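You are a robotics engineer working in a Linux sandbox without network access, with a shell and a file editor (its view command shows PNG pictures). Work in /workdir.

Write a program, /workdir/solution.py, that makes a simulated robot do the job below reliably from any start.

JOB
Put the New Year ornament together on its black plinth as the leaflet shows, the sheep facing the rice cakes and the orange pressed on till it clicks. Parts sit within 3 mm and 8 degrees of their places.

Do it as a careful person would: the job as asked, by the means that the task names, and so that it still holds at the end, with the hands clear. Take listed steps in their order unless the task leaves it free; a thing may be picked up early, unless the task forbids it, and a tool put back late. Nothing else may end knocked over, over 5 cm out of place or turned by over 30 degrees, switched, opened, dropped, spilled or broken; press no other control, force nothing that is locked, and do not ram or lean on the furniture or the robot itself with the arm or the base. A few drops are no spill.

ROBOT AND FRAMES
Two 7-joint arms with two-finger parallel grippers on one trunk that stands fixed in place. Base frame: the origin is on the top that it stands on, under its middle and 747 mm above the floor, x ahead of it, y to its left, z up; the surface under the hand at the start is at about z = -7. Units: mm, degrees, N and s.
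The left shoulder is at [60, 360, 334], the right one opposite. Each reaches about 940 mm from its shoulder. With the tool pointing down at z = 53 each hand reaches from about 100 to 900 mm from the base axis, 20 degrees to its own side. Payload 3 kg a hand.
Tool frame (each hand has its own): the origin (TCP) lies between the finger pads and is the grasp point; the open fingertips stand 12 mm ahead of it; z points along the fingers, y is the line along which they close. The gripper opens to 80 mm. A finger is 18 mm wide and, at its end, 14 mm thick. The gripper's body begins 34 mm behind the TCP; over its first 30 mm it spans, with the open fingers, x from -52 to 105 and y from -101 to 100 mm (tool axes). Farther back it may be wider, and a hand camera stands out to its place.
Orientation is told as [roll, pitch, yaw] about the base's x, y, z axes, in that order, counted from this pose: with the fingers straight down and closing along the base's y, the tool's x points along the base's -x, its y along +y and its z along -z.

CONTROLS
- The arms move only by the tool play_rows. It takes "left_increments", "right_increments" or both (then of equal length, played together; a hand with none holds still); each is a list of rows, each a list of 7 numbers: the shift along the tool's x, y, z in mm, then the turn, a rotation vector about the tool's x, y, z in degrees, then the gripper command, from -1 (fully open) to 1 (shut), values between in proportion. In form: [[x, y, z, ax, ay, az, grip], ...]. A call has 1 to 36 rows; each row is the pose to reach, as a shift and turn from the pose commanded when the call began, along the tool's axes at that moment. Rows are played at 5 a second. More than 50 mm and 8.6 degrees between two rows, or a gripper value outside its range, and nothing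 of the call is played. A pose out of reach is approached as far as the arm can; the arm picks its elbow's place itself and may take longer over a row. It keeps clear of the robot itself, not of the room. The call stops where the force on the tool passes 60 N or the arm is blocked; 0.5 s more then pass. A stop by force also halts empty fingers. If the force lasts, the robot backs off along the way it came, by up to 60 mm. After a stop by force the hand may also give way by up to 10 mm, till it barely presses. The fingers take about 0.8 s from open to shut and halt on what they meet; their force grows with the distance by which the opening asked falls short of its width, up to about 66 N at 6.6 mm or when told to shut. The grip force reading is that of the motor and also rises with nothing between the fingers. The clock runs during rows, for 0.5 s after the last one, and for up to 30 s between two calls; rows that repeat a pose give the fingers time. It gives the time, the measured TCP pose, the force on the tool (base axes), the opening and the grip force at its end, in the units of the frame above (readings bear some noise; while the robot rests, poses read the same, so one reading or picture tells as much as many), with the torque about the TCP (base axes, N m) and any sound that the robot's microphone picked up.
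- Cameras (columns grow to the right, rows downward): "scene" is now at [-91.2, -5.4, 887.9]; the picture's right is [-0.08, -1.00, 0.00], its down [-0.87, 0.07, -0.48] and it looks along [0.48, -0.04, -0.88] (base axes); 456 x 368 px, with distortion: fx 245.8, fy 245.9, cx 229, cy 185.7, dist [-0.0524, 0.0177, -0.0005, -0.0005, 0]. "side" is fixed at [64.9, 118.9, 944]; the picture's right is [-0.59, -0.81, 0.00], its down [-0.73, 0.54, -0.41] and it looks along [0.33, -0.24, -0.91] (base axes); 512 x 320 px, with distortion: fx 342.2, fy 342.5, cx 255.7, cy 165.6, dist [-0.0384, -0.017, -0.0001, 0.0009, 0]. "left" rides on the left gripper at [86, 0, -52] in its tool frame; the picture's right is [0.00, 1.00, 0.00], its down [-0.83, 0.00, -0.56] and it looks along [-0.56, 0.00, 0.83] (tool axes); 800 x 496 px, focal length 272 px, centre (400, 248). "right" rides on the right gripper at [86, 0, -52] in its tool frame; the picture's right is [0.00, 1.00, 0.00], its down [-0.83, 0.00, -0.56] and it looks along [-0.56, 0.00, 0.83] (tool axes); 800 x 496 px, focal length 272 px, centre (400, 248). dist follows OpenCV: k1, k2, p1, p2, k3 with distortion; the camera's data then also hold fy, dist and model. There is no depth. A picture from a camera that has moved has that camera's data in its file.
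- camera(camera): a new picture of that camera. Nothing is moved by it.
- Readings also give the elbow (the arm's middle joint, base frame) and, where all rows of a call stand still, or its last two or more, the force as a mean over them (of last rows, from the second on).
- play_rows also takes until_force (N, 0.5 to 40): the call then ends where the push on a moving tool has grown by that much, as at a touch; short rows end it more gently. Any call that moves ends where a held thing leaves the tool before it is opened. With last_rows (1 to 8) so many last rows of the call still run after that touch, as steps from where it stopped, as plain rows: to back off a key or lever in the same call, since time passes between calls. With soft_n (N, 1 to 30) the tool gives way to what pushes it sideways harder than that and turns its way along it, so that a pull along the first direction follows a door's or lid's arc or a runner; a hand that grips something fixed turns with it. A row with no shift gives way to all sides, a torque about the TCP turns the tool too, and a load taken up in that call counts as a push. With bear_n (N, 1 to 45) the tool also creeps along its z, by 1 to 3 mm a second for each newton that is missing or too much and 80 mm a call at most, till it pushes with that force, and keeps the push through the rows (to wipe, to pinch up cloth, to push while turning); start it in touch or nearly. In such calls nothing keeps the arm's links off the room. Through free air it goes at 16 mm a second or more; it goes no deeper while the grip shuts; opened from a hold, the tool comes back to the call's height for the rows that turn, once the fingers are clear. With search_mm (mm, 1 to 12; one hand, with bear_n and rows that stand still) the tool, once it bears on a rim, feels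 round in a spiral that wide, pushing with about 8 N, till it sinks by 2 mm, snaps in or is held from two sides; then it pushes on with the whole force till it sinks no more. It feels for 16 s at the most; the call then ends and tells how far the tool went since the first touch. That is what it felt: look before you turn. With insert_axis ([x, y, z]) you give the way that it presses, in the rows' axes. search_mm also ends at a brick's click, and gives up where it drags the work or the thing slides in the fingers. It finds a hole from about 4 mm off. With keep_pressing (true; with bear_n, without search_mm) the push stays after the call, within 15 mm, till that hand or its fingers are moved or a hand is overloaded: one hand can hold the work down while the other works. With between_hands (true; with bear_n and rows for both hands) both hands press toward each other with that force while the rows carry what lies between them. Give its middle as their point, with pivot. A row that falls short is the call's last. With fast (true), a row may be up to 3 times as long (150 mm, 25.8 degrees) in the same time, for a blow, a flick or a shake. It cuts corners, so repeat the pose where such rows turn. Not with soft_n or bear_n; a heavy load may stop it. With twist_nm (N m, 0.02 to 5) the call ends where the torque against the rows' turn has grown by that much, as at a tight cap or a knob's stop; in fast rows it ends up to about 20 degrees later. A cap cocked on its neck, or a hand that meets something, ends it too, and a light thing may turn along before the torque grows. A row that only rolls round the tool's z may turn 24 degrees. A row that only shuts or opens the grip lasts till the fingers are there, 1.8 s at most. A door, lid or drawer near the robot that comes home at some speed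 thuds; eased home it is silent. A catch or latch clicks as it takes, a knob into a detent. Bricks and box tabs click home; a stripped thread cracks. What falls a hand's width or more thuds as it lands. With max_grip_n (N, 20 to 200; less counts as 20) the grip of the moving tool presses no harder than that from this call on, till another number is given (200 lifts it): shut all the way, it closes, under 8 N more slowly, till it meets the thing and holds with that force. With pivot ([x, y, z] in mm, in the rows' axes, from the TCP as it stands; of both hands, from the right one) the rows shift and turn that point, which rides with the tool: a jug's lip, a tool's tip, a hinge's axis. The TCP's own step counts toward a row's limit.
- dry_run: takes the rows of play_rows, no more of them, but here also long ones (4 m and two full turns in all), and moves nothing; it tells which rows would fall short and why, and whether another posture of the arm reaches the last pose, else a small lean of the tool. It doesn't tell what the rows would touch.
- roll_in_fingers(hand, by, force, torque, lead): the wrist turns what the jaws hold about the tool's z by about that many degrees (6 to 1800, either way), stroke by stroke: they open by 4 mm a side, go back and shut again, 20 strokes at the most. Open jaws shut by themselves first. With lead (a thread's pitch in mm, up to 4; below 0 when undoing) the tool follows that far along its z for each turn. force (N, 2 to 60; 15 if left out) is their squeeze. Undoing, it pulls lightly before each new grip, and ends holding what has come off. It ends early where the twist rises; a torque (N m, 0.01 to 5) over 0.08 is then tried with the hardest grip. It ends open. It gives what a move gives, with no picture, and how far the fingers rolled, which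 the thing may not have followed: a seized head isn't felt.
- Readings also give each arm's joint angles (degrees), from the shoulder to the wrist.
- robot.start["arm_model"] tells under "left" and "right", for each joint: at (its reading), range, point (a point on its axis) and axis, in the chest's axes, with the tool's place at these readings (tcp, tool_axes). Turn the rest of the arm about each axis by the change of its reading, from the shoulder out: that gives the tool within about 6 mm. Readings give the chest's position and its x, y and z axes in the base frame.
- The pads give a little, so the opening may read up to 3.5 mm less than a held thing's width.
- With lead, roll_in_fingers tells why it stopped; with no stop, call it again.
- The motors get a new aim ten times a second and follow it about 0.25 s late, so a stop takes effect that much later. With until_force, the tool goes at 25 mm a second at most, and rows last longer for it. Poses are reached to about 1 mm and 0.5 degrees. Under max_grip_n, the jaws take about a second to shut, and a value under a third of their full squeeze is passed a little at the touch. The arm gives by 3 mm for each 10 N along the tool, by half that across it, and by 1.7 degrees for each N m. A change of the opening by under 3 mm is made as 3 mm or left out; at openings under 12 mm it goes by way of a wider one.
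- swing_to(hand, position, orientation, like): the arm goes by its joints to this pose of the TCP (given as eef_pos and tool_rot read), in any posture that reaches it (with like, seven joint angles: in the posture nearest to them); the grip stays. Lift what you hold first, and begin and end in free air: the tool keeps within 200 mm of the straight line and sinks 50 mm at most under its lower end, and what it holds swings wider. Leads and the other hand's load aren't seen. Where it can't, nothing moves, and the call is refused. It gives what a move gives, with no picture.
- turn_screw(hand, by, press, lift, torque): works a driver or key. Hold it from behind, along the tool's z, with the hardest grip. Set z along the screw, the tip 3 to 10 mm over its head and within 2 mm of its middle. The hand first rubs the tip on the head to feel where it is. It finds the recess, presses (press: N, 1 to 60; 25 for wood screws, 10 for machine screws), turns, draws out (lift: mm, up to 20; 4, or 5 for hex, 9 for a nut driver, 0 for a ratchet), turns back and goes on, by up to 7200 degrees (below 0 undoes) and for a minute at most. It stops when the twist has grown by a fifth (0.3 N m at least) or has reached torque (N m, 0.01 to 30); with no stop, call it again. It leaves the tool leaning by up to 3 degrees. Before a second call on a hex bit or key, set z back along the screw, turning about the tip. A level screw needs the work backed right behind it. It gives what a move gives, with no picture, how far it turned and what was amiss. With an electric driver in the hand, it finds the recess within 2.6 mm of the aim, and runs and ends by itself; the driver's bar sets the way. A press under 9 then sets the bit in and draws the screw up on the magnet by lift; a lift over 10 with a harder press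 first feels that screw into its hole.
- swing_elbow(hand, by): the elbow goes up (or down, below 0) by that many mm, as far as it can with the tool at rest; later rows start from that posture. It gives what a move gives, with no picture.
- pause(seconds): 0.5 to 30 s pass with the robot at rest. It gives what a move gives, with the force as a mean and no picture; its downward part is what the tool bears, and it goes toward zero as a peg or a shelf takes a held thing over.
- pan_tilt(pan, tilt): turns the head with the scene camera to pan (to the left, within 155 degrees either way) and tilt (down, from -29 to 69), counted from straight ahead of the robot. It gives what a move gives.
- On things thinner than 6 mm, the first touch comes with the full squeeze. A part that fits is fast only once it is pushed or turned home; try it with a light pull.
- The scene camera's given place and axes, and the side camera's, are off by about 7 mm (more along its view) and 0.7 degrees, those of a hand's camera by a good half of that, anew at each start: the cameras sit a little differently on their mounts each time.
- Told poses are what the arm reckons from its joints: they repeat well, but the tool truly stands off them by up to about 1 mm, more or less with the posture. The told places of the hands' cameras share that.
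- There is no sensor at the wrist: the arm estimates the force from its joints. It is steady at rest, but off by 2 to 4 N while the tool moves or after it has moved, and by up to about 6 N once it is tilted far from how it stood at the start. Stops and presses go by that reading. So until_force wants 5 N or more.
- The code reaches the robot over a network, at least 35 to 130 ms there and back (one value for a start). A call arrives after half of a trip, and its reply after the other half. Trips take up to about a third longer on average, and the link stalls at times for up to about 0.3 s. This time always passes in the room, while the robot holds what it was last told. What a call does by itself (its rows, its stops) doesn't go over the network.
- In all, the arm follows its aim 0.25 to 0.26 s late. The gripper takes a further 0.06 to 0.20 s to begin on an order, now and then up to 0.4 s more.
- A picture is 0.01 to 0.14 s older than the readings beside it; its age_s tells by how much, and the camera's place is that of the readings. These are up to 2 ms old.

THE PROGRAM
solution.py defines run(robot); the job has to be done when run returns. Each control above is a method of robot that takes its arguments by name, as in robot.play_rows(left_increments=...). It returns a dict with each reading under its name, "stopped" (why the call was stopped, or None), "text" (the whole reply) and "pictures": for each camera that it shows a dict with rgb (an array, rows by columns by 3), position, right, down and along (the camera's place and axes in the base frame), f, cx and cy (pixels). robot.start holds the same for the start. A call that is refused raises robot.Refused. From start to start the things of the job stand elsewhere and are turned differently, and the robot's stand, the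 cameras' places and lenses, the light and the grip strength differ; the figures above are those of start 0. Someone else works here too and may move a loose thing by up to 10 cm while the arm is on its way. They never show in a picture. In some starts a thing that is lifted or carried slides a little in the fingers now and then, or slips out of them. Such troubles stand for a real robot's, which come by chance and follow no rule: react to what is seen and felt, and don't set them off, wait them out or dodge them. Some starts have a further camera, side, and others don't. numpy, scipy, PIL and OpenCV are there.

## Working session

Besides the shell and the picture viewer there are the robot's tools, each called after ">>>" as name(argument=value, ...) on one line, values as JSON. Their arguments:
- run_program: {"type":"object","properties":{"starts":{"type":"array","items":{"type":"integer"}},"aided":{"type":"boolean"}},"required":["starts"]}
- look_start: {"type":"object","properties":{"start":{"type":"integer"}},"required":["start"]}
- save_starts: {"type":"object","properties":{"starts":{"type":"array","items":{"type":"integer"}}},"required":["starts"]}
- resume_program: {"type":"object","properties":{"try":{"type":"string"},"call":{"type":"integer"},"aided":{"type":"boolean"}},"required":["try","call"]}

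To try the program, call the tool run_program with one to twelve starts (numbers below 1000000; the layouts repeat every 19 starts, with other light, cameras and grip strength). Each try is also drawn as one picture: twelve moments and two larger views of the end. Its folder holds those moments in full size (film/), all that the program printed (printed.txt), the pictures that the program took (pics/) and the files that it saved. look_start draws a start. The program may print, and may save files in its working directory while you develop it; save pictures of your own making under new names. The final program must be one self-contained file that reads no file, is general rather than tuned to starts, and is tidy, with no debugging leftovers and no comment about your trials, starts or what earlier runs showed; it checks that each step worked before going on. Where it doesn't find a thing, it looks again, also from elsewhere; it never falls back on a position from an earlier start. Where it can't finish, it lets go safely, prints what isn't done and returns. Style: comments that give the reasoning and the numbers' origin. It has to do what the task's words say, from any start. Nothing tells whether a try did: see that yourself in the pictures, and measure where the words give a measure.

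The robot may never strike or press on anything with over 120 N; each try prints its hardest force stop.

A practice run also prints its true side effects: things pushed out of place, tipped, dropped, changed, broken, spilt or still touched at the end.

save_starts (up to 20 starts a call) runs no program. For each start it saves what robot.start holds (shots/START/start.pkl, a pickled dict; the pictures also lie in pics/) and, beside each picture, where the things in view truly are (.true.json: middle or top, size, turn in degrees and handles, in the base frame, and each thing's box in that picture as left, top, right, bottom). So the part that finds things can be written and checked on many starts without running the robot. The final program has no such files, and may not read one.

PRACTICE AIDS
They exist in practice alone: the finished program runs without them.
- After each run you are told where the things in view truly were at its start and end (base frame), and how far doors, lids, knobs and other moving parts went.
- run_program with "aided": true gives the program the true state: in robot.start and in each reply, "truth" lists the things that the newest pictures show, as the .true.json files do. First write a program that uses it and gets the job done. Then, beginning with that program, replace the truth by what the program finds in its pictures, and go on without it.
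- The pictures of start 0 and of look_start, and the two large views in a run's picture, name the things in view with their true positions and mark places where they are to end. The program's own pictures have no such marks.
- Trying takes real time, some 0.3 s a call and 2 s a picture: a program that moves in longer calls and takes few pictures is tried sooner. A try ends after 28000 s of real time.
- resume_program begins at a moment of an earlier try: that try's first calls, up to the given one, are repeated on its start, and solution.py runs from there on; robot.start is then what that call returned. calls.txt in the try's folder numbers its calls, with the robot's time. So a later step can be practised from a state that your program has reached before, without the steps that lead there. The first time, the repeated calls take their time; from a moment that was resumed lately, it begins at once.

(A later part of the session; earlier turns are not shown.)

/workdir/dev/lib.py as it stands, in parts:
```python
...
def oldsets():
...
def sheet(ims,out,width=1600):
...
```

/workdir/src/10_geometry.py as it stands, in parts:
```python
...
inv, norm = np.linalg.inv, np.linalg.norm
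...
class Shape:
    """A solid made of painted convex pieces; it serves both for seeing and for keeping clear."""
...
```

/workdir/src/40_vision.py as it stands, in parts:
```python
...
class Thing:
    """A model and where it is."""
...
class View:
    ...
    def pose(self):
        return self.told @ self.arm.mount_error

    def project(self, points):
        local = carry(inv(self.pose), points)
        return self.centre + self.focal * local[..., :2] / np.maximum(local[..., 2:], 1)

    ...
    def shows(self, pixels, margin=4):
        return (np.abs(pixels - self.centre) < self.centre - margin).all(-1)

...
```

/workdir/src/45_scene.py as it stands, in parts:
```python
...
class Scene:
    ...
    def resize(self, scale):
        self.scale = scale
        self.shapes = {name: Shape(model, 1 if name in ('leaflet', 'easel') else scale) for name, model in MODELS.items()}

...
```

```bash
cd /workdir && cat src/20_kit.py src/30_arm.py
```

```text
# ---------------------------------------------------------------- the kit
# Sizes are those of the kit at full size, measured in pictures from many sides; all its parts share one
# scale, which is measured at each start. A model stands on z = 0 with its front to -y, as in the leaflet.

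def cane(x, y, height):
    """A bamboo cane and its slanted cut, which faces the front."""
    stem, cut = lathe([(5.2, 30), (5.2, height)], (x, y), 12), lathe([(4.2, height - 1), (4.2, height + 0.1)], (x, y), 12)
    for points in stem[12:], cut:
        points[:, 2] += 1.28 * (points[:, 1] - y)
    return [('green', stem), ('cream', cut)]


def cake(radius, height):
    profile = [(radius - 4, 0), (radius, 5), (radius, height - 8), (radius - 3.5, height - 2.6), (radius * 0.44, height)]
    return [('white', lathe(profile, sides=32)), ('dark', lathe([(4.2, -0.05), (4.2, height + 0.05)], sides=16))]


def disc(profile, at):
    """A lathed piece whose axis runs from front to back."""
    return lathe(profile, sides=16)[:, [0, 2, 1]] + at


def painted(paint, pieces):
    return [(paint, piece) for piece in pieces]


SLAB, STAND, PEG = 20, 52, 104  # heights of the plinth's top, of its offering stand and of the peg
FLOOR = 6  # and of a tray's floor
MODELS = {
    'plinth': [('black', box(108.7, 64, (0, SLAB))),
               *painted('red', walls((0, 54), (50.3, 3.3), 4.15, (SLAB, 31.8))),
               *painted('red', ring((-83, 26), 16.25, 19.75, (SLAB, 29)) + ring((83, 26), 16.25, 19.75, (SLAB, 29))),
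               *painted('red', walls((-78, -40), (14.2, 3.3), 4.15, (SLAB, 31.8))),
               *painted('red', walls((78, -40), (16.3, 11.3), 3.15, (SLAB, 26.8))),
               *[(paint, box(half, (-12 - half, -12 + half), z)) for paint, half, z in (
                   ('wood', 24, (SLAB, 48.4)), ('wood', 39.2, (48.4, STAND - 0.1)), ('red', 35.85, (50, STAND)),
                   ('white', 31.1, (50, STAND + 0.1)))],
               ('wood', lathe([(3.95, STAND), (3.95, PEG - 1.5), (2.9, PEG)], (0, -12), 16))],
    'screen': [('black', box(50, 3, (0, 115))), ('gold', box(47.2, 3.05, (3, 112))),
               ('red', disc([(16.2, -3.1), (16.2, 3.1)], (0, 0, 90.5)))],
    'bamboo': [('wood', lathe([(16, 0), (16, 34)])), ('pine', lathe([(15.2, 34), (15.6, 36), (9, 41)])),
               *[('dark', lathe([(16.2, z - 0.6), (16.2, z + 0.6)])) for z in (14.5, 26.5)],
               *cane(0, 6, 73.8), *cane(-5.2, -3, 59.9), *cane(5.2, -3, 59.9)],
    'large cake': cake(28, 23),
    'small cake': cake(22, 19),
    'orange': [('orange', lathe([(10, 0), (15, 6), (15, 16.2), (7.7, 24)])),
               ('pine', lathe([(3, 23), (3, 24.1)], sides=12))],
    'sign': [('wood', box(14, 3, (0, 64)))],
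    'sheep': [('black', box(15.7, 10.7, (0, 8))), ('white', lump((1.2, 0, 20.7), (16.7, 11.3, 11.1), 0.49)),
              ('wood', lump((-16.4, 0, 31.8), (8.2, 7.2, 7.9), 0.6)), ('red', lump((1.3, 0, 24.9), (3.7, 10.6, 6.9), 0.13)),
              *[('gold', disc([(4.2, -1.5), (5.2, 0), (4.2, 1.5)], (-12, y, 35.2))) for y in (-8.5, 8.5)]],
    'tray': painted('grey', [box(86, 96, (0, FLOOR)), *walls((0, 0), (86, 96), 4, (0, 11))]),
    # The leaflet is an A3 sheet on an easel, of the same size with any kit.
    'leaflet': [('paper', np.array([[x, y, z] for x in (-210, 210) for y, z in ((-96, 0), (-94, 0), (38, 265), (40, 265))]))],
    'easel': [('paper', np.array([[x, y, z] for x in (-210, 210) for y, z in ((-96, 0), (38, 265), (96, 0))]))]}
RACKS = {'screen': (20, 65, FLOOR), 'sign': (40, 50, FLOOR)}  # where on their trays these two stand
for part, half in ('screen', 51), ('sign', 15):
    MODELS[part + ' tray'] = MODELS['tray'] + painted('grey', walls(RACKS[part][:2], (half, 3.8), 4.3, (FLOOR, 24)))

# The ways that a loose part can lie, as rotation vectors; the first is upright.
ON_SIDE = [(0, 90, 0), (0, -90, 0), (90, 0, 0), (-90, 0, 0)]
RESTS = {'screen': [(0, 0, 0), (90, 0, 0)], 'sign': [(0, 0, 0), (90, 0, 0)],
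         'large cake': [(0, 0, 0), (0, 180, 0)], 'small cake': [(0, 0, 0), (0, 180, 0)],
         'orange': [(0, tilt, 0) for tilt in (0, 50, 90, 137, 180)],  # the flats of its profile
         'bamboo': [(0, 0, 0), *ON_SIDE],
         'sheep': [(0, 0, 0), *ON_SIDE, (0, 165, 0)]}
ROUND = ('large cake', 'small cake', 'orange')
# ---------------------------------------------------------------- the arms

SIDE = {'left': 1, 'right': -1}
OPEN = 80.0
ROW_MM, ROW_DEGREES = 40.0, 8.0  # a little under the limits of play_rows

# The hand in the tool frame, from the robot's description and from pictures taken by the other hand.
HAND = Shape([
    ('white', np.vstack([box(19, 100, (-34, -35)), box(23, 104, (-45, -46)), box(32, 104, (-95, -128))])),
    ('black', box((-53, -25), 17, (-84, -43))),  # the small box opposite the camera
    ('black', np.array([[x, y, z] for x, z in ((73, -62), (96, -46), (116, -70), (95, -88), (30, -102), (30, -86))
                        for y in (-15, 15)])),  # the camera on its stalk
    ('white', lathe([(46, -105), (46, -200)], sides=12)),  # the last link
    ('white', box(28, (0, 92), (-160, -112)))])  # and the buttons on it
# One finger, with its pad's face at y = 0.
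FINGER = Shape([('black', box(9, (0, 14), (-7, 12))),
                ('white', np.vstack([box(9.5, (5, 14.5), (-6, -7)), box(11, (4, 26.5), (-22, -35))]))])


def finger_frames(gap):
    return [spin(a) @ frame((0, gap / 2, 0)) for a in (0, 180)]


def tool_pose(position, yaw=0.0, lean=(0, 0, 0)):
    """The tool pointing down, turned by yaw and then leant by a level rotation vector."""
    return frame(position, lean) @ spin(yaw) @ DOWN


def unfold(pose):
    """The inverse of tool_pose, as one vector: position, yaw, lean."""
    lean = turn_between(-UP, pose[:3, 2])
    return np.r_[pose[:3, 3], heading(frame(turn=-lean) @ pose @ DOWN), lean]


def line(start, goal, extra_turn=0, step=ROW_MM):
    """Poses from start to goal, a row apart. Lean and yaw change apart, so the hand never leans more
    than at one of the ends; extra_turn (+-360) takes the yaw the long way round."""
    a = unfold(start)
    change = unfold(goal) - a
    change[3] = wrap(change[3]) + extra_turn
    rows = int(max(norm(change[:3]) / step, (abs(change[3]) + norm(change[4:])) / ROW_DEGREES)) + 1
    steps = a + np.outer(np.arange(1, rows + 1) / rows, change)
    poses = np.tile(np.eye(4), (rows, 1, 1))
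    turns = Rotation.from_rotvec(steps[:, 4:], degrees=True) * Rotation.from_euler('z', steps[:, 3], degrees=True)
    poses[:, :3, :3], poses[:, :3, 3] = turns.as_matrix() @ DOWN[:3, :3], steps[:, :3]
    return list(poses)


class Kinematics:
    """One arm's joints, from robot.start['arm_model']."""

    def __init__(self, start, side):
        model, chest = start['arm_model'][side], np.eye(4)
        chest[:3, :3], chest[:3, 3] = np.transpose(start['chest axes']), start['chest position']
        self.rest, self.limits = np.array(model['at']), np.array(model['range']).T
        self.points = carry(chest, model['point'])
        self.axes = np.array(model['axis']) @ chest[:3, :3].T
        self.axes /= norm(self.axes, axis=1)[:, None]
        self.cross = np.cross(np.eye(3), self.axes[:, None])
        tool = frame(model['tcp'])
        tool[:3, :3] = Rotation.from_matrix(np.transpose(model['tool_axes'])).as_matrix()
        self.tool = chest @ tool

    def forward(self, joints):
        """The tool's pose, and a point on each joint's axis and its direction."""
        a = np.radians(joints - self.rest)[:, None, None]
        moves = np.tile(np.eye(4), (7, 1, 1))
        moves[:, :3, :3] += np.sin(a) * self.cross + (1 - np.cos(a)) * self.cross @ self.cross
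        moves[:, :3, 3] = self.points - np.einsum('kij,kj->ki', moves[:, :3, :3], self.points)
        for k in range(1, 7):
            moves[k] = moves[k - 1] @ moves[k]
        points = np.einsum('kij,kj->ki', moves[:, :3, :3], self.points) + moves[:, :3, 3]
        return moves[6] @ self.tool, points, np.einsum('kij,kj->ki', moves[:, :3, :3], self.axes)

    def follow(self, joints, poses, margin=3.0):
        """The joint angles along a path, or None where they near a limit or the wrist would flip.
        Like the robot's own controller it takes the smallest joint step each time."""
        track, joints = [], np.array(joints, float)
        low = np.minimum(self.limits[0] + margin, joints - 0.5)
        high = np.maximum(self.limits[1] - margin, joints + 0.5)
        for goal in poses:
            before = joints.copy()
            for _ in range(3):
                pose, points, axes = self.forward(joints)
                miss = goal[:3, :3] @ pose[:3, :3].T
                error = np.r_[(goal[:3, 3] - pose[:3, 3]) / 1000, (miss - miss.T)[[2, 0, 1], [1, 2, 0]] / 2]
                if norm(error) < 1e-3:
                    break
                jacobian = np.vstack([np.cross(axes, pose[:3, 3] - points).T / 1000, axes.T])
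                joints = joints + np.degrees(jacobian.T @ np.linalg.solve(jacobian @ jacobian.T + 1e-6 * np.eye(6), error))
            if np.abs(joints - before).max() > 24 or (joints < low).any() or (joints > high).any():
                return None
            track.append(joints)
        return track

    def balls(self, joints):
        """Centres and radii of balls that cover the links from the elbow to the wrist."""
        tool, points, axes = self.forward(joints)
        elbow, wrist, across = points[3], points[5], axes[5]
        along = axes[4] * np.sign(axes[4] @ (wrist - elbow))
        motor = points[6] - 115 * tool[:3, 2]
        centres = [elbow, wrist - 300 * along, wrist - 210 * along, wrist, motor]
        centres += [wrist - back * along + side * across for back in (0, 70, 140) for side in (-78, 78)]
        return np.array(centres), np.array([115, 70, 70, 62, 62, 55, 55, 42, 42, 42, 42])


class Room:
    """What the arm has to keep clear of: the table's plane and points on everything else."""

    def __init__(self, table, clouds):
        self.table, self.points = table, np.vstack(clouds)
        self.tree = cKDTree(self.points)

    def hand_clearance(self, pose, gap):
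        """Distances of the hand's body and of its fingers from the room."""
        local = carry(inv(pose), self.points[self.tree.query_ball_point(carry(pose, (0, 0, -80)), 175)])
        local = local[(np.abs(local - (30, 0, -95)) < (115, 135, 135)).all(1)]
        body = carry(pose, HAND.corners)[:, 2].min() - self.table
        if len(local):
            body = min(body, HAND.distance(local).min())
        fingers = np.inf
        near = local[(np.abs(local - (0, 0, -10)) < (30, 85, 45)).all(1)]
        for finger in finger_frames(gap):
            fingers = min(fingers, carry(pose @ finger, FINGER.corners)[:, 2].min() - self.table)
            if len(near):
                fingers = min(fingers, FINGER.distance(carry(inv(finger), near)).min())
        return body, fingers

    def arm_clearance(self, centres, radii):
        return (np.minimum(self.tree.query(centres, distance_upper_bound=200)[0], centres[:, 2] - self.table) - radii).min()


class Arm:
    """One arm and its hand: where they are, and the calls that move them."""

    def __init__(self, robot, side):
        self.robot, self.side, self.model = robot, side, Kinematics(robot.start, side)
        self.opening = OPEN
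        self.note(robot.start)

    def note(self, reply, aim=None):
        """Take the readings; aim is the pose that was commanded, from which the next rows count."""
        self.reply = reply
        self.pose = frame(reply[self.side + '_eef_pos'])
        self.pose[:3, :3] = Rotation.from_euler('xyz', reply[self.side + '_tool_rot'], degrees=True).as_matrix()
        self.pose = self.pose @ DOWN
        self.aim = self.pose if aim is None else aim
        self.joints = np.array(reply[self.side + '_joint angles'])
        self.gap, self.force = reply[self.side + '_finger_gap'], np.array(reply[self.side + '_force'])

    def rows(self, poses):
        steps = [inv(self.aim) @ pose for pose in poses]
        grip = 1 - 2 * self.opening / OPEN
        return {self.side + '_increments': [[*map(float, step[:3, 3]), *map(float, turn_of(step)), grip] for step in steps]}

    def play(self, poses, **options):
        """Go through the poses; returns why it stopped early, or None."""
        for k in range(0, len(poses), 20):  # 20 rows turn by less than half a turn
            part = poses[k:k + 20]
            reply = self.robot.play_rows(**self.rows(part), **options)
            self.note(reply)
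            if reply['stopped']:
                return reply['stopped']
        return None

    def posture(self, bearing, yaw=0.0, elbow=0.0):
        """Joints that hold the hand about 410 mm up, well over the leaflet, pointing down with this yaw
        and at this bearing from the shoulder."""
        mirror = -SIDE[self.side]
        joints = np.array([mirror * (bearing - elbow * 0.8), -30, mirror * elbow, 137, 0, 73, 0], float)
        joints[6] = mirror * (bearing - yaw)
        return joints

    def swing(self, joints):
        pose = self.model.forward(joints)[0]
        angles = Rotation.from_matrix((pose @ DOWN)[:3, :3]).as_euler('xyz', degrees=True)
        self.note(self.robot.swing_to(hand=self.side, position=pose[:3, 3].tolist(), orientation=angles.tolist(),
                                      like=joints.tolist()))
```

```bash
cd /workdir && cat src/40_vision.py
```

```text
# ---------------------------------------------------------------- seeing
# A thing is measured by laying its model's edges on the edges in pictures of the hands' cameras.

LEAST, TYPICAL, MOST = np.array(list(PAINTS.values()), np.float32).transpose(2, 0, 1)
BLUR = np.float32([0.06, 0.1, 0.2])  # how softly a paint's range ends, in each of its measures


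def likeness(tones, paint):
    """1 where a colour lies in the paint's range, falling to 0 outside it."""
    excess = np.maximum(np.maximum(LEAST[paint] - tones, tones - MOST[paint]), 0) / BLUR
    return np.exp(-0.5 * (excess ** 2).sum(-1))


class Thing:
    """A model and where it is."""

    def __init__(self, name, shape, pose):
        self.name, self.shape, self.pose = name, shape, pose

    def at(self, pose):
        return Thing(self.name, self.shape, pose)

    @property
    def middle(self):
        return carry(self.pose, self.shape.middle)

    def cast(self, origin, rays):
        back = inv(self.pose)
        return self.shape.cast(carry(back, origin), rays @ back[:3, :3].T)


class View:
    """A picture from a hand's camera."""

    def __init__(self, picture, arm):
        self.arm, self.tool, self.told = arm, arm.pose, frame(picture['position'])
        self.told[:3, :3] = Rotation.from_matrix(np.c_[picture['right'], picture['down'], picture['along']]).as_matrix()
        self.focal, self.centre = picture['f'], np.array([picture['cx'], picture['cy']]) - 0.5
        self.rgb = picture['rgb'].astype(np.float32)
        # Paper, fingers and cakes are white, so the palest tenth of the picture shows its colour cast.
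        colours = self.rgb[::3, ::3].reshape(-1, 3)
        colours = colours[colours.max(1) <= max(249, np.median(colours.max(1)))]
        self.white = np.median(colours[colours.min(1) >= np.percentile(colours.min(1), 90)], 0) + 1
        self.fingers = [Thing('finger', FINGER, self.tool @ finger) for finger in finger_frames(arm.gap)]

    @property
    def pose(self):
        return self.told @ self.arm.mount_error

    def project(self, points):
        local = carry(inv(self.pose), points)
        return self.centre + self.focal * local[..., :2] / np.maximum(local[..., 2:], 1)

    def rays(self, pixels):
        return np.c_[(pixels - self.centre) / self.focal, np.ones(len(pixels))] @ self.pose[:3, :3].T

    def shows(self, pixels, margin=4):
        return (np.abs(pixels - self.centre) < self.centre - margin).all(-1)

    def colours(self, pixels):
        return cv2.remap(self.rgb, pixels.astype(np.float32), None, cv2.INTER_LINEAR)

    def tones(self, colours):
        """The measures in which PAINTS are told; the 0.08 keeps the grain of dark places down."""
        return np.log(colours / self.white + 0.08) @ np.float32([[1, 0, 0.5], [-1, 1, 0.5], [0, -1, 0]])

    def hidden(self, points, others):
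        """Which points lie behind the fingers or the other things."""
        eye, hidden = self.pose[:3, 3], np.zeros(len(points), bool)
        rays = points - eye
        lengths = norm(rays, axis=1)
        for other in self.fingers + list(others):
            to = other.middle - eye
            near = ~hidden & (norm(np.cross(rays, to), axis=1) < other.shape.radius * lengths)
            if near.any():
                hidden[near] = (1 - other.cast(eye, rays[near])[0]) * lengths[near] > 0.3
        return hidden


def outline(thing, eye, focal, spacing, wanted=None):
    """Points on the edges of a thing that show from the eye, spacing pixels apart; for each a step of one
    pixel across the edge, and the paints before and behind that step."""
    shape, back = thing.shape, inv(thing.pose)
    edges, origin = shape.edges, carry(back, eye)
    first, second = edges[:, 6:9] @ origin + edges[:, 9] > 0, edges[:, 10:13] @ origin + edges[:, 13] > 0
    sharp = (edges[:, 6:9] * edges[:, 10:13]).sum(1) < 0.5  # gentler creases are shaded smoothly
    edges = edges[(first != second) | first & sharp]
    a, b = carry(thing.pose, edges[:, :3]) - eye, carry(thing.pose, edges[:, 3:6]) - eye
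    across = np.cross(a, b)
    lengths = focal * norm(across, axis=1) / (norm(a, axis=1) * norm(b, axis=1))
    marks = np.arange(spacing / 2, lengths.sum(), spacing)
    k = np.searchsorted(np.cumsum(lengths), marks)
    rays = a[k] + ((np.cumsum(lengths)[k] - marks) / lengths[k])[:, None] * (b - a)[k]
    steps = across[k] * (norm(rays, axis=1) / norm(across[k], axis=1) / focal)[:, None]
    keep = np.flatnonzero(wanted(eye + rays)) if wanted else np.arange(len(rays))
    keep = keep[(1 - thing.cast(eye, rays[keep])[0]) * norm(rays[keep], axis=1) < 0.3]
    rays, steps = rays[keep], steps[keep]
    far, piece, face = [r.reshape(2, -1) for r in thing.cast(eye, np.vstack([rays - 0.7 * steps, rays + 0.7 * steps]))]
    paints, normals = np.where(np.isfinite(far), shape.paints[piece], 0), shape.planes[face, :3]
    jump = np.abs(np.diff(np.minimum(far, 9), axis=0))[0] * norm(rays, axis=1) > 4
    real = (paints[0] != paints[1]) | (paints[0] > 0) & (jump | ((normals[0] * normals[1]).sum(1) < 0.5))
    return eye + rays[real], steps[real], paints[:, real]


class Edges:
    """A thing's outline in one view, with the offset and the strength of the picture's edge at each point."""

    def __init__(self, thing, view, reach, others=(), spacing=3):
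        points, steps, paints = outline(thing, view.pose[:3, 3], view.focal, spacing,
                                        lambda points: view.shows(view.project(points)))
        clear = ~(view.hidden(points - 3 * steps, others) | view.hidden(points + 3 * steps, others))
        self.view, self.points, paints = view, points[clear], paints[:, clear]
        pixels = view.project(self.points)
        along = view.project(self.points + 0.01 * np.cross(self.points - view.pose[:3, 3], steps[clear])) - pixels
        along /= norm(along, axis=1)[:, None]
        self.normals = along @ [[0, -1], [1, 0]]
        self.counts = np.where(paints[0] == paints[1], 0.4, 1.0)  # a crease shows only in a lucky light
        self.offsets = self.strengths = np.zeros(0)
        if not len(pixels):
            return
        offsets = np.arange(-reach - 1.5, reach + 1.6, 0.5)
        lines = pixels[:, None] + offsets[:, None] * self.normals[:, None]
        strips = [view.colours(lines + side * along[:, None]) for side in (-1, 0, 1)]
        colours = sum(strips) / 3
        change, sideways = norm(colours[:, 2:] - colours[:, :-2], axis=2), norm(strips[2] - strips[0], axis=2)[:, 3:-3]
        before, here, after = change[:, 1:-3], change[:, 2:-2], change[:, 3:-1]
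        tones = view.tones(colours)
        # An edge counts if it is distinct, runs the right way, and has the right paints on its two sides.
        least = 4 + 0.05 * norm(colours[:, 3:-3], axis=2)
        strength = here ** 2 / (here ** 2 + least ** 2 + 0.6 * sideways ** 2) * (here >= before) * (here > after)
        seen, expected = (tones[:, 6:] - tones[:, :-6]) / BLUR, (TYPICAL[paints[1]] - TYPICAL[paints[0]]) / BLUR
        agreement = (seen * expected[:, None]).sum(2) / (norm(seen, axis=2) * norm(expected, axis=1)[:, None] + 1e-6)
        sure = np.clip(norm(expected, axis=1) / 2 - 0.5, 0, 1)[:, None]
        strength *= 1 - sure * np.clip(0.6 - 1.2 * agreement, 0, 1)
        strength *= (0.6 + 0.4 * likeness(tones[:, :-6], paints[0, :, None])) * (0.6 + 0.4 * likeness(tones[:, 6:], paints[1, :, None]))
        offsets = offsets[3:-3] + 0.25 * (before - after) / np.minimum(before - 2 * here + after, -1e-6)
        best = np.arange(len(pixels)), (strength * np.exp(-(np.minimum(np.abs(offsets), 99) / reach) ** 2)).argmax(1)
        self.strengths = strength[best]
        self.offsets = np.where(self.strengths > 0, offsets[best], 0)
        # Errors along an outline hang together, so many points tell little more than forty.
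        self.weights = self.strengths * self.counts / (1 + (self.offsets / (0.3 + reach / 4)) ** 2) ** 2
        self.weights *= 40 / (40 + len(pixels)) / (0.15 + reach / 15) ** 2

    def slopes(self):
        """How far the offsets move with a shift of each point (base axes), and with the camera's pose."""
        local = carry(inv(self.view.pose), self.points)
        slopes = self.view.focal / local[:, 2:] * np.c_[self.normals, -(self.normals * local[:, :2]).sum(1) / local[:, 2]]
        return slopes @ self.view.pose[:3, :3].T, -np.c_[slopes, np.radians(np.cross(local, slopes))]


def support(thing, views, others=()):
    """The share of a thing's outline that the pictures bear out, and how many of its points they show."""
    found = shown = 0
    for view in views:
        edges = Edges(thing, view, 2, others)
        found += (edges.counts * edges.strengths * np.exp(-(edges.offsets / 1.3) ** 2)).sum()
        shown += edges.counts.sum()
    return found / (shown + 3), shown


def fit(thing, views, slack, reaches, others=(), pivot=None, calibrate=False):
    """The thing moved onto its edges in the pictures, looking as many pixels far as each of reaches in turn.
    slack is how far it may be off, in shifts along and turns about the axes of pivot. With calibrate its
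    size and the mounts of the cameras are fitted, too."""
    pivot = frame(thing.middle) if pivot is None else pivot
    arms = list(dict.fromkeys(view.arm for view in views)) if calibrate else []
    slack = np.r_[slack, 0.03 if calibrate else 1e-6, [3, 3, 5, 0.4, 0.4, 0.4] * len(arms)]
    unknowns = np.r_[np.zeros(7), [x for arm in arms for x in (*arm.mount_error[:3, 3], *turn_of(arm.mount_error))]]
    start = inv(pivot) @ thing.pose
    for reach in reaches:
        normal, pull = np.diag(slack ** -2.0), -unknowns / slack ** 2
        for view in views:
            edges = Edges(thing, view, reach, others, max(2.5, reach * 0.7))
            if len(edges.points):
                slopes, camera = edges.slopes()
                slopes, levers = slopes @ pivot[:3, :3], carry(inv(pivot), edges.points) - unknowns[:3]
                rows = np.column_stack([slopes, np.radians(np.cross(levers, slopes)), (levers * slopes).sum(1),
                                        *[camera * (arm is view.arm) for arm in arms]])
                normal += rows.T @ (rows * edges.weights[:, None])
                pull += rows.T @ (edges.offsets * edges.weights)
        unknowns += np.linalg.solve(normal, pull)
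        size = np.diag([1 + unknowns[6]] * 3 + [1]) if calibrate else np.eye(4)
        thing = thing.at(pivot @ frame(unknowns[:3], unknowns[3:6]) @ size @ start)
        for arm, error in zip(arms, unknowns[7:].reshape(-1, 6)):
            arm.mount_error = frame(error[:3], error[3:])
    return thing


class Map:
    """Pictures laid on level planes and averaged, to find where a model's view from above fits in."""
    TURNS = 8  # directions of edges that are told apart

    def __init__(self, views, centre, half, step, blind=()):
        self.views, self.step, self.layers = views, step, {}
        self.size = tuple(int(2 * h / step) for h in half)
        self.corner = np.array(centre[:2]) - half
        self.pictures = []
        for view in views:
            fine = step * view.focal / max(view.pose[2, 3] - centre[2], 80)  # pixels to a cell
            clear = np.ones(view.rgb.shape[:2], np.uint8)
            for thing in view.fingers + list(blind):
                for piece in thing.shape.pieces:
                    cv2.fillConvexPoly(clear, cv2.convexHull(view.project(carry(thing.pose, piece)).astype(np.int32)), 0)
            self.pictures.append(np.dstack([cv2.GaussianBlur(view.rgb, (0, 0), 0.3 * fine), cv2.erode(clear, np.ones((9, 9)))]))

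    def layer(self, height):
        """For each cell at that height, how like each paint it is and how like an edge in each direction."""
        if height not in self.layers:
            total, seen = np.zeros((len(PAINTS) + self.TURNS, *self.size[::-1]), np.float32), 0
            cells = np.array([[self.step, 0, self.corner[0]], [0, self.step, self.corner[1]], [0, 0, height], [0, 0, 1]])
            for view, picture in zip(self.views, self.pictures):
                lens = np.array([[view.focal, 0, view.centre[0]], [0, view.focal, view.centre[1]], [0, 0, 1]])
                warp = lens @ inv(view.pose)[:3] @ cells
                flat = cv2.warpPerspective(picture, warp, self.size, flags=cv2.INTER_LINEAR | cv2.WARP_INVERSE_MAP)
                depth = warp[2, 0] * np.arange(self.size[0]) + warp[2, 1] * np.arange(self.size[1])[:, None] + warp[2, 2]
                weight = cv2.erode(flat[..., 3], np.ones((3, 3))) * (depth > 20) * np.float32(300 / np.maximum(depth, 150))
                tones = view.tones(flat[..., :3])
                gx, gy = [cv2.Sobel(tones / BLUR, -1, k, 1 - k, scale=1 / 8) for k in (1, 0)]
                xx, xy, yy = [(a * b) @ np.ones(3, np.float32) for a, b in ((gx, gx), (gx, gy), (gy, gy))]
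                for paint in range(1, len(PAINTS)):
                    total[paint] += weight * likeness(tones, paint)
                for k, a in enumerate(np.arange(self.TURNS) * 2 * np.pi / self.TURNS):
                    along = np.maximum(((xx - yy) * float(np.cos(a)) + 2 * xy * float(np.sin(a))) / (xx + yy + 0.12), 0)
                    total[len(PAINTS) + k] += weight * cv2.dilate(along ** 2, np.ones((2, 2)))
                seen = seen + weight
            self.layers[height] = total / (seen + 0.3)
        return self.layers[height]

    def search(self, thing, yaws, count):
        """The best few places for a thing that lies as this one does, turned by any of the yaws."""
        eye, focal = thing.middle + 3000 * UP, 3000 / self.step
        points, steps, paints = outline(thing, eye, focal, max(1.0, thing.shape.radius / self.step / 12),
                                       lambda points: points[:, 2] < 150)  # what is higher shows in too few views
        slopes = np.degrees(np.arctan2(steps[:, 1], steps[:, 0]))
        # Each edge should show, with the thing's paint on its side of it and not on the other.
        marks = [(point, slope, 0, 1 / len(points)) for point, slope in zip(points, slopes)]
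        for side, way in (0, -1), (1, 1):
            for point, step, paint, other in zip(points, steps, paints[side], paints[1 - side]):
                if paint and paint != other:
                    marks += [(point + way * step, 0, paint, 0.6 / len(points)),
                              (point - way * step * (1 if other else 2), 0, paint, -0.6 / len(points))]
        points, slopes, paints, weights = map(np.array, zip(*marks))
        rise = 2 * self.step
        layers = [self.layer(rise * round(z / rise)) for z in points[:, 2]]
        (w, h), scores = self.size, np.zeros((len(yaws), *self.size[::-1]), np.float32)
        for score, yaw in zip(scores, yaws):
            shifts = np.round(carry(spin(yaw), points - eye)[:, :2] / self.step).astype(int)
            kinds = np.where(paints, paints, len(PAINTS) + np.round((slopes + yaw) * self.TURNS / 180).astype(int) % self.TURNS)
            for layer, kind, (x, y), weight in zip(layers, kinds, shifts, weights.tolist()):
                score[max(-y, 0):h - y, max(-x, 0):w - x] += weight * layer[kind, max(y, 0):h + y, max(x, 0):w + x]
        found, apart = [], int(max(12, thing.shape.radius / 3) / self.step)
        for _ in range(count):
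            k, y, x = np.unravel_index(scores.argmax(), scores.shape)
            place = frame((*(self.corner + (x * self.step, y * self.step)), 0)) @ spin(yaws[k]) @ frame((*-eye[:2], 0))
            found.append((scores[k, y, x], thing.at(place @ thing.pose)))
            scores[np.abs(wrap(yaws - yaws[k])) < 60, max(y - apart, 0):y + apart, max(x - apart, 0):x + apart] = 0
        return found
```

```bash
cd /workdir && cat src/45_scene.py dev/lib.py dev/collect.py /tmp/a.py
```

```text
# ---------------------------------------------------------------- what is where

FOUND, DOUBTED = 0.3, 0.2  # a thing in its place has a support of about 0.5, a mere guess of about 0.1


class Scene:
    """The table and the things on it, as last seen."""

    def __init__(self):
        self.table = -5.0  # the middle of its range, until it is measured
        self.leaflet = self.plinth = None
        self.trays, self.loose, self.placed = [], [], []
        self.resize(0.965)

    def resize(self, scale):
        self.scale = scale
        self.shapes = {name: Shape(model, 1 if name in ('leaflet', 'easel') else scale) for name, model in MODELS.items()}

    def new(self, name, turn=(0, 0, 0), floor=0.0):
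        """A thing turned like that, with its lowest point that far over the table."""
        shape, pose = self.shapes[name], frame(turn=turn)
        return Thing(name, shape, raised(pose, self.table + floor - carry(pose, shape.corners)[:, 2].min()))

    def others(self, *things):
        return [t for t in (self.plinth, *self.trays, *self.loose, *self.placed) if t and t not in things]

    def move_plinth(self, pose):
        for part in self.placed:
            part.pose = pose @ inv(self.plinth.pose) @ part.pose
        self.plinth.pose = pose

    def grounded(self, thing):
        """The thing let down on to the table, a tray's floor or the plinth, whichever is under its middle."""
        floor = self.table
        for base, height in [(tray, FLOOR) for tray in self.trays] + [(self.plinth, SLAB)]:
            if base and base.name != thing.name and thing.name in RESTS:
                if (np.abs(carry(inv(base.pose), thing.middle)[:2]) < base.shape.corners.max(0)[:2]).all():
                    floor = self.table + height * self.scale
        return thing.at(raised(thing.pose, floor - carry(thing.pose, thing.shape.corners)[:, 2].min()))

    def settle(self, thing, views, others, off=6.0):
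        """Fit a resting thing that is up to off mm out; gives its support and the thing."""
        views = sorted((v for v in views if v.shows(v.project(thing.middle), -thing.shape.radius)),
                       key=lambda v: norm(v.pose[:3, 3] - thing.middle))[:4]
        if not views:
            return 0, thing
        axis = thing.pose[:3, 2]
        rolls = thing.name in ('bamboo', 'orange') and abs(axis[2]) < 0.3
        tilt = 0.3 if abs(axis[2]) > 0.99 else 4
        pivot = frame(thing.middle) @ spin(np.degrees(np.arctan2(axis[1], axis[0])))
        slack = off, off, 0.6, 30 if rolls else tilt, tilt, 12 * min(1, 50 / thing.shape.radius)
        reach = np.clip(off * views[0].focal / norm(views[0].pose[:3, 3] - thing.middle), 3, 14)
        thing = fit(thing, views, slack, np.geomspace(reach, 1.5, 5), others, pivot)
        return support(thing, views, others)[0], thing

    def find(self, name, chart, others, yaws=None):
        """The likeliest place on the chart for a thing of that name, lying any way; gives its support and it."""
        guesses = []
        for turn in RESTS.get(name, [(0, 0, 0)]):
            thing = self.new(name, turn, FLOOR / 2 if name in RESTS else 0)
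            step = min(30, np.degrees(1.5 * chart.step / np.abs(thing.shape.corners[:, :2]).max()))
            turns = np.zeros(1) if name in ROUND and turn[1] % 180 == 0 else np.arange(*(yaws or (-180, 180)), step)
            guesses += [(score + 0.1 * (turn == (0, 0, 0)), t) for score, t in chart.search(thing, turns, 8)]
        alike = [o for o in others if (o.name in RESTS) == (name in RESTS)]
        guesses = [t for _, t in sorted(guesses, key=lambda g: -g[0]) if all(norm(t.middle - o.middle) > 18 for o in alike)]
        fits = [self.settle(self.grounded(t), chart.views, others, 2 * chart.step) for t in guesses[:10]]
        # Parts mostly stand upright, so another rest has to be clearly better.
        return max(fits, key=lambda f: f[0] + 0.04 * f[1].pose[2, 2], default=(0, None))

    def chart(self, views, centre=(370, 0), half=(290, 640), step=3.0):
        """A map of that part of the table, leaving out the leaflet, which has pictures of all the parts."""
        return Map(views, (*centre[:2], self.table), np.array(half), step, [self.leaflet] if self.leaflet else [])

    def find_racked(self, chart):
        """Find the two trays, and from them the screen and the sign in their racks."""
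        trays = []
        for _ in range(2):
            score, tray = self.find('tray', chart, [self.plinth, *trays], (0, 180))
            if score > DOUBTED:
                trays.append(tray)
        self.trays = list(trays)
        for name, rack in RACKS.items():
            options = []
            for tray, turn in itertools.product(trays, (0, 180)):
                whole = Thing(name + ' tray', self.shapes[name + ' tray'], tray.pose @ spin(turn))
                part = Thing(name, self.shapes[name], whole.pose @ frame(np.multiply(rack, self.scale)))
                score, part = self.settle(part, chart.views, [whole, *self.loose], 2)
                options.append((score + support(whole, chart.views, [part, *self.loose])[0], score, tray, whole, part))
            if options:
                _, score, tray, whole, part = max(options, key=lambda option: option[0])
                if score > DOUBTED:
                    trays.remove(tray)
                    self.trays[self.trays.index(tray)] = whole
                    self.loose.append(part)
import sys,glob,time,pickle; sys.path.insert(0,'/workdir/dev')
for _f in sorted(glob.glob('/workdir/src/*.py')): exec(compile(open(_f).read(),_f,'exec'))
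np.set_printoptions(precision=2,suppress=True,linewidth=170)
from types import SimpleNamespace as NS
class FakeArm:
    def __init__(s,side): s.side=side; s.mount_error=np.eye(4)
def mkview(l,arm):
    arm.pose,arm.gap=l['pose'],l['gap']; v=View(l['pic'],arm); v.tag=l.get('tag'); return v
vec=lambda M:np.r_[M[:3,3],turn_of(M)]
def oldsets():
    CAL,PL,_=pickle.load(open('/workdir/dev/cal.pkl','rb')); out=[]
    FN={'screen':'goldscreen','bamboo':'bamboodecoration','large cake':'largecake','small cake':'smallcake','orange':'woodenorange','sign':'greetingsign','sheep':'claysheep'}
    for d,cal in CAL:
        log,truth=pickle.load(open(f'/workdir/{d}/log.pkl','rb')); arms={s:FakeArm(s) for s in SIDE}
        for s in SIDE: arms[s].mount_error=cal[s]@frame(turn=(-.5/272*57.3,0,0))
        pl=[p for p in PL if p[0]==d][0]
        things=[('plinth',pl[1])]+[(n,P) for n,f in FN.items() for dd,P,s in pickle.load(open(f'/workdir/dev/fit_{f}.pkl','rb'))[1] if dd==d]
        out.append(NS(d=d,views=[mkview(l,arms[l['side']]) for l in log[1:]],truth=truth,scale=pl[2],table=pl[1][2,3],things=things,arms=arms))
    return out
def draw(view,things,sc=3,pad=15,full=False,others=()):
    px=np.vstack([view.project(Edges(t,view,1,others,1.5).points) for t in things]+[view.project(things[0].middle)[None]])
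    lo=np.clip(px.min(0)-pad,0,(780,480)).astype(int); hi=np.maximum(px.max(0)+pad,lo+10).astype(int)
    if full: lo,hi=np.array([0,0]),np.array([800,496])
    im=view.rgb[lo[1]:hi[1],lo[0]:hi[0]]; im=np.clip(im*min(2,240/np.percentile(im,99)),0,255).astype('u1')
    im=cv2.resize(im,None,fx=sc,fy=sc,interpolation=cv2.INTER_CUBIC)
    for p in (px-lo+.5)*sc-.5: cv2.circle(im,tuple(np.round(p).astype(int).tolist()),0 if sc<5 else 1,(0,255,255),-1)
    return np.ascontiguousarray(im[::-1,::-1])
def sheet(ims,out,width=1600):
    rows=[];cur=[];w=0
    for im in ims:
        if cur and w+im.shape[1]>width: rows.append(cur);cur=[];w=0
        cur.append(im);w+=im.shape[1]
    rows.append(cur); W=max(sum(i.shape[1] for i in r) for r in rows)
    S=np.zeros((sum(max(i.shape[0] for i in r) for r in rows),W,3),'u1');y=0
    for r in rows:
        x=0
        for i in r: S[y:y+i.shape[0],x:x+i.shape[1]]=i;x+=i.shape[1]
        y+=max(i.shape[0] for i in r)
    cv2.imwrite(out,S[...,::-1])
import pickle, time
CAM = np.array([86., 0, -52]); ALONG = np.array([-0.5618, 0, 0.8273])
def run(robot):
    arms = {s: Arm(robot, s) for s in SIDE}
    log = []; truth = {}
    def learn(o):
        for t in o.get('truth') or []: truth[(t['name'], tuple(np.round(np.array(t['centre'][:2]) / 60)))] = t
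    learn(robot.start)
    def snap(a, tag):
        o = robot.camera(camera=a.side); learn(o)
        log.append(dict(tag=tag, side=a.side, pic=o['pictures'][a.side], pose=a.pose.copy(), gap=a.gap, joints=a.joints))
    for a in arms.values():
        a.play(line(a.pose, raised(a.pose, 370 - a.pose[2, 3])))
    for a in arms.values():
        a.swing(a.posture(50 * SIDE[a.side])); print(a.side, a.pose[:3, 3], a.joints)
    o = robot.camera(camera='scene'); learn(o); log.append(dict(tag='scene', pic=o['pictures']['scene']))
    clouds = []; table = 0
    for t in truth.values():
        if 'size' not in t: continue
        P = frame(t['centre']) @ spin(t['yaw']); h = np.array(t['size']) / 2
        if 'leaflet' in t['name']:
            pts = np.vstack([box(h[0], h[1], (-h[2], -h[2] + 1)), box(h[0], (20, 60), (h[2] - 1, h[2]))]); table = t['foot_top_z'][0]
        elif t['tilt']: pts = box(45, 45, 20)
        else: pts = box(*h)
        clouds.append(carry(P, Shape([('x', pts)]).cloud(10)))
    for y in (360, -360): clouds.append(Shape([('x', lathe([(90, 0), (75, 400)], (60, y), 12))]).cloud(25))
    clouds.append(Shape([('x', lathe([(60, 0), (40, 600)], (-20, 0), 12))]).cloud(25))
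    room = Room(table, clouds)
    def ok(a, path):
        tr = a.model.follow(a.joints, path)
        if tr is None: return False
        return all(min(room.hand_clearance(p, 80)) > 12 and room.arm_clearance(*a.model.balls(q)) > 5 for p, q in zip(path, tr))
    def look(a, target, dist, yaw, pitch, tag):
        P = spin(yaw) @ frame(turn=(0, pitch, 0)) @ DOWN
        P[:3, 3] = np.array(target) - P[:3, :3] @ (ALONG * dist + CAM)
        for z in (0, 200, 260):
            A = raised(a.pose, max(0, z - a.pose[2, 3])); B = raised(P, max(0, z - P[2, 3]))
            for extra in (0, 360, -360):
                path = line(a.pose, A) + line(A, B, extra) + line(B, P)
                if len(path) < 50 and ok(a, path):
                    st = a.play(path + [P, P])
                    e = inv(P) @ a.pose
                    print(tag, a.side, 'err', np.round(e[:3, 3], 1), np.round(norm(turn_of(e)), 2), st, a.joints)
                    snap(a, tag); return True
        return False
    pl = [t for t in truth.values() if 'plinth' in t['name']][0]; c = np.array([*pl['centre'][:2], table + 25])
    rng = np.random.default_rng(int(abs(c[0] * 7 + c[1])))
    for side, a in arms.items():
        s = SIDE[side]
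        a.swing(a.posture(-10 * s))
        look(a, (370, 330 * s, table), 420, 0, 34, 'survey'); look(a, (370, 40 * s, table), 420, 0, 34, 'survey')
        b = -45 * s
        for dy, pitch, d in ((0, 34, 230), (-85, 0, 190), (0, 0, 170), (85, 0, 190)):
            for dd in (0, 30, 60):
                if look(a, c, d + dd, b + dy, pitch, 'plinth'): break
        for t in list(truth.values()):
            if t['name'].split()[-1] not in ('cake', 'screen', 'decoration', 'sign', 'sheep', 'orange'): continue
            dist = np.hypot(t['centre'][0] - 60, t['centre'][1] - 360 * s); other = np.hypot(t['centre'][0] - 60, t['centre'][1] + 360 * s)
            mine = (dist < other and dist > 300) or (other <= 300)
            if not mine: continue
            n = 0; want = 2 if t['name'].split()[-1] in ('decoration', 'sheep', 'sign', 'screen') else 1
            for k in range(30):
                if look(a, t['centre'], rng.uniform(115, 150) + 3 * k + (40 if 'screen' in t['name'] else 0), rng.uniform(-130, 130), rng.choice([0, 0, 25]), t['name']): n += 1
                if n == want: break
        up = raised(a.pose, 340 - a.pose[2, 3]); a.play(line(a.pose, up))
        a.swing(a.posture(50 * s))
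    pickle.dump((log, list(truth.values())), open('log.pkl', 'wb'))
exec(open('/workdir/dev/lib.py').read())
SS=oldsets()
for S in SS:
    sc=Scene(); sc.table=S.table; sc.resize(S.scale); t0=time.time()
    vs=[v for v in S.views if v.tag in('survey',)]
    s,sc.leaflet=sc.find('leaflet',sc.chart(vs,(450,0),(350,450),6),[],(-150,-30))
    tl=[t for t in S.truth if 'leaflet' in t['name']][0]; L=frame((*tl['centre'][:2],S.table))@spin(tl['yaw'])
    f=fit(sc.leaflet,[v for v in S.views if v.tag in('survey','plinth')],(5,5,.3,3,.1,2),(6,4,3,2,2),pivot=L@frame((0,-96,0)))
    print(S.d[-8:],'leaflet',round(s,2),vec(inv(L@frame((0,-96,0)))@f.pose@frame((0,-96,0))))
    sc.plinth=Thing('plinth',sc.shapes['plinth'],S.things[0][1])
    vs=[v for v in S.views if v.tag in('survey','plinth')]
    M=sc.chart(vs); sc.find_racked(M)
    def rep(s,t):
        c=[P for n,P in S.things if n==t.name]; 
        if not c: return f'{t.name} ?'
        e=min((vec(inv(P)@t.pose) for P in c),key=lambda e:norm(e[:3])); 
        return f'{t.name} {s:.2f} {norm(e[:3]):.1f}mm {0 if t.name in ROUND else e[5]:.0f} {norm(e[3:5]):.0f}'
    out=[f'{t.name} {support(t,vs)[0]:.2f}' for t in sc.trays]+[rep(support(t,vs,sc.others(t))[0],t) for t in sc.loose]
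    for n in ('large cake','small cake','orange','bamboo','bamboo','sheep'):
        s,t=sc.find(n,M,sc.others()); out.append(rep(s,t)); sc.loose.append(t)
    out.append('| next best '+' '.join('%.2f'%sc.find(n,M,sc.others())[0] for n in ('large cake','small cake','orange','bamboo','sheep')))
    print('   ','; '.join(out),round(time.time()-t0))
```

View /workdir/start0/pics/000_scene.png

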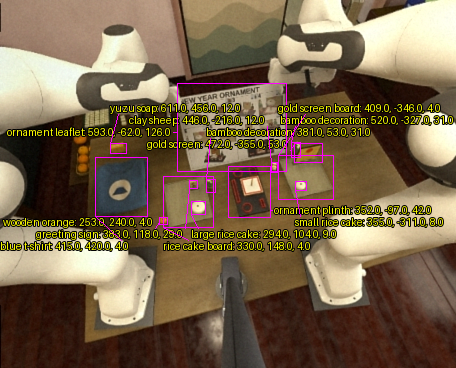

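```bash
cd /workdir && ls runs runs/006_start0 v shots | head -150; cat shots/0/pics/000_scene.true.json 2>/dev/null | head -c 3000
```

```text
runs:
002_start1
003_start0
005_start0
006_start0
007_start1
007_start10
007_start13
007_start15
007_start16
007_start2
007_start3
007_start4
007_start6
007_start8

runs/006_start0:
calls.txt
film
film.png
log.pkl
pics
printed.txt
solution.py

shots:
0
1
10
1000
1001
1002
11
12
13
14
15
16
17
18
19
2
20
21
22
26
3
30
33
36
38
39
4
40
45
5
50001
50002
58
59
6
7
777777
8
9

v:
a.png
b.png
c.png
rights.png
scenes.png
{"time_s": 0.0, "things": [{"name": "ornament plinth", "centre": [352.0, -97.0, 42.0], "size": [207.0, 122.0, 98.0], "yaw": 7.0, "tilt": 0, "foot_top_z": [-7.0, 91.0], "box": [228, 166, 270, 217]}, {"name": "large rice cake", "centre": [294.0, 104.0, 9.0], "size": [53.0, 53.0, 22.0], "yaw": -81.0, "tilt": 0, "foot_top_z": [-1.0, 20.0], "box": [191, 201, 205, 214]}, {"name": "small rice cake", "centre": [355.0, -311.0, 8.0], "size": [41.0, 41.0, 18.0], "yaw": -81.0, "tilt": 0, "foot_top_z": [-1.0, 16.0], "box": [295, 181, 306, 190]}, {"name": "gold screen", "centre": [472.0, -355.0, 53.0], "size": [94.0, 6.0, 108.0], "yaw": -81.0, "tilt": 0, "foot_top_z": [-1.0, 107.0], "box": [294, 143, 322, 162]}, {"name": "bamboo decoration", "centre": [381.0, 53.0, 31.0], "size": [30.0, 30.0, 76.0], "yaw": 26.0, "tilt": 0, "foot_top_z": [-7.0, 69.0], "box": [206, 179, 215, 192]}, {"name": "bamboo decoration", "centre": [520.0, -327.0, 31.0], "size": [30.0, 30.0, 76.0], "yaw": -40.0, "tilt": 0, "foot_top_z": [-7.0, 69.0], "box": [291, 142, 300, 157]}, {"name": "greeting sign", "centre": [383.0, 118.0, 29.0], "size": [26.0, 6.0, 60.0], "yaw": -81.0, "tilt": 0, "foot_top_z": [-1.0, 59.0], "box": [189, 180, 197, 188]}, {"name": "clay sheep",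 "centre": [446.0, -216.0, 12.0], "size": [40.0, 21.0, 38.0], "yaw": -15.0, "tilt": 0, "foot_top_z": [-7.0, 31.0], "box": [271, 162, 277, 172]}, {"name": "wooden orange", "centre": [253.0, 240.0, 4.0], "size": [28.0, 28.0, 23.0], "yaw": 164.0, "tilt": 0, "foot_top_z": [-7.0, 16.0], "box": [159, 217, 167, 224]}, {"name": "ornament leaflet", "centre": [593.0, -62.0, 126.0], "size": [420.0, 193.0, 265.0], "yaw": -82.0, "tilt": 0, "foot_top_z": [-7.0, 258.0], "box": [177, 83, 286, 171]}, {"name": "rice cake board", "centre": [330.0, 148.0, 4.0], "size": [169.0, 188.0, 23.0], "yaw": -81.0, "tilt": 0, "foot_top_z": [-7.0, 16.0], "box": [163, 176, 213, 227]}, {"name": "blue t-shirt", "centre": [415.0, 420.0, 4.0], "corners": [[510.0, 538.0, 0.0], [295.0, 497.0, 4.0], [322.0, 306.0, 2.0], [543.0, 330.0, -5.0]], "top_z": 24.0, "own_corners": [[530.0, 462.0, 4.0], [540.0, 396.0, 1.0], [455.0, 353.0, 2.0], [435.0, 497.0, 4.0]], "lies_open": 0.27, "neck": [537.0, 441.0, 0.0], "box": [95, 157, 147, 216]}, {"name": "gold screen board", "centre": [409.0, -346.0, 4.0], "size": [169.0, 188.0, 23.0], "yaw": -81.0, "tilt": 0, "foot_top_z": [-7.0, 16.0], "box": [278, 155, 333, 199]}, {"name": "yuzu soap", "centre": [611.0, 456.0, 12.0], "size": [58.0, 38.0, 23.0], "yaw": -81.0, "tilt": 90, "foot_top_z": [-7.0, 31.0], "box": [110, 143, 126, 153]}]}
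```

```bash
cd /workdir && export OMP_NUM_THREADS=1 OPENBLAS_NUM_THREADS=1 && cat > /tmp/b.py <<'E'
exec(open('/workdir/dev/lib.py').read())
SS=oldsets()
S=SS[0]
ims=[np.ascontiguousarray(v.rgb.astype('u1')[::-1,::-1]) for v in S.views if v.tag=='survey']
sheet(ims,'v/a.png')
ims=[]
for S in SS:
    for n,P in S.things:
        if n=='sheep':
            t=Thing(n,Shape(MODELS[n],S.scale),P)
            for v in S.views:
                p=v.project(t.middle)
                if v.shows(p,10) and norm(v.pose[:3,3]-t.middle)<450 and v.tag in('survey','clay sheep'):
                    r=int(40*272/norm(v.pose[:3,3]-t.middle)); x,y=p.astype(int)
                    im=v.rgb[max(y-r,0):y+r,max(x-r,0):x+r].astype('u1')[::-1,::-1]
                    ims.append(cv2.resize(im,(200,200),interpolation=cv2.INTER_CUBIC))
sheet(ims,'v/b.png')
E
python3 /tmp/b.py
```

```text
(no output)
```

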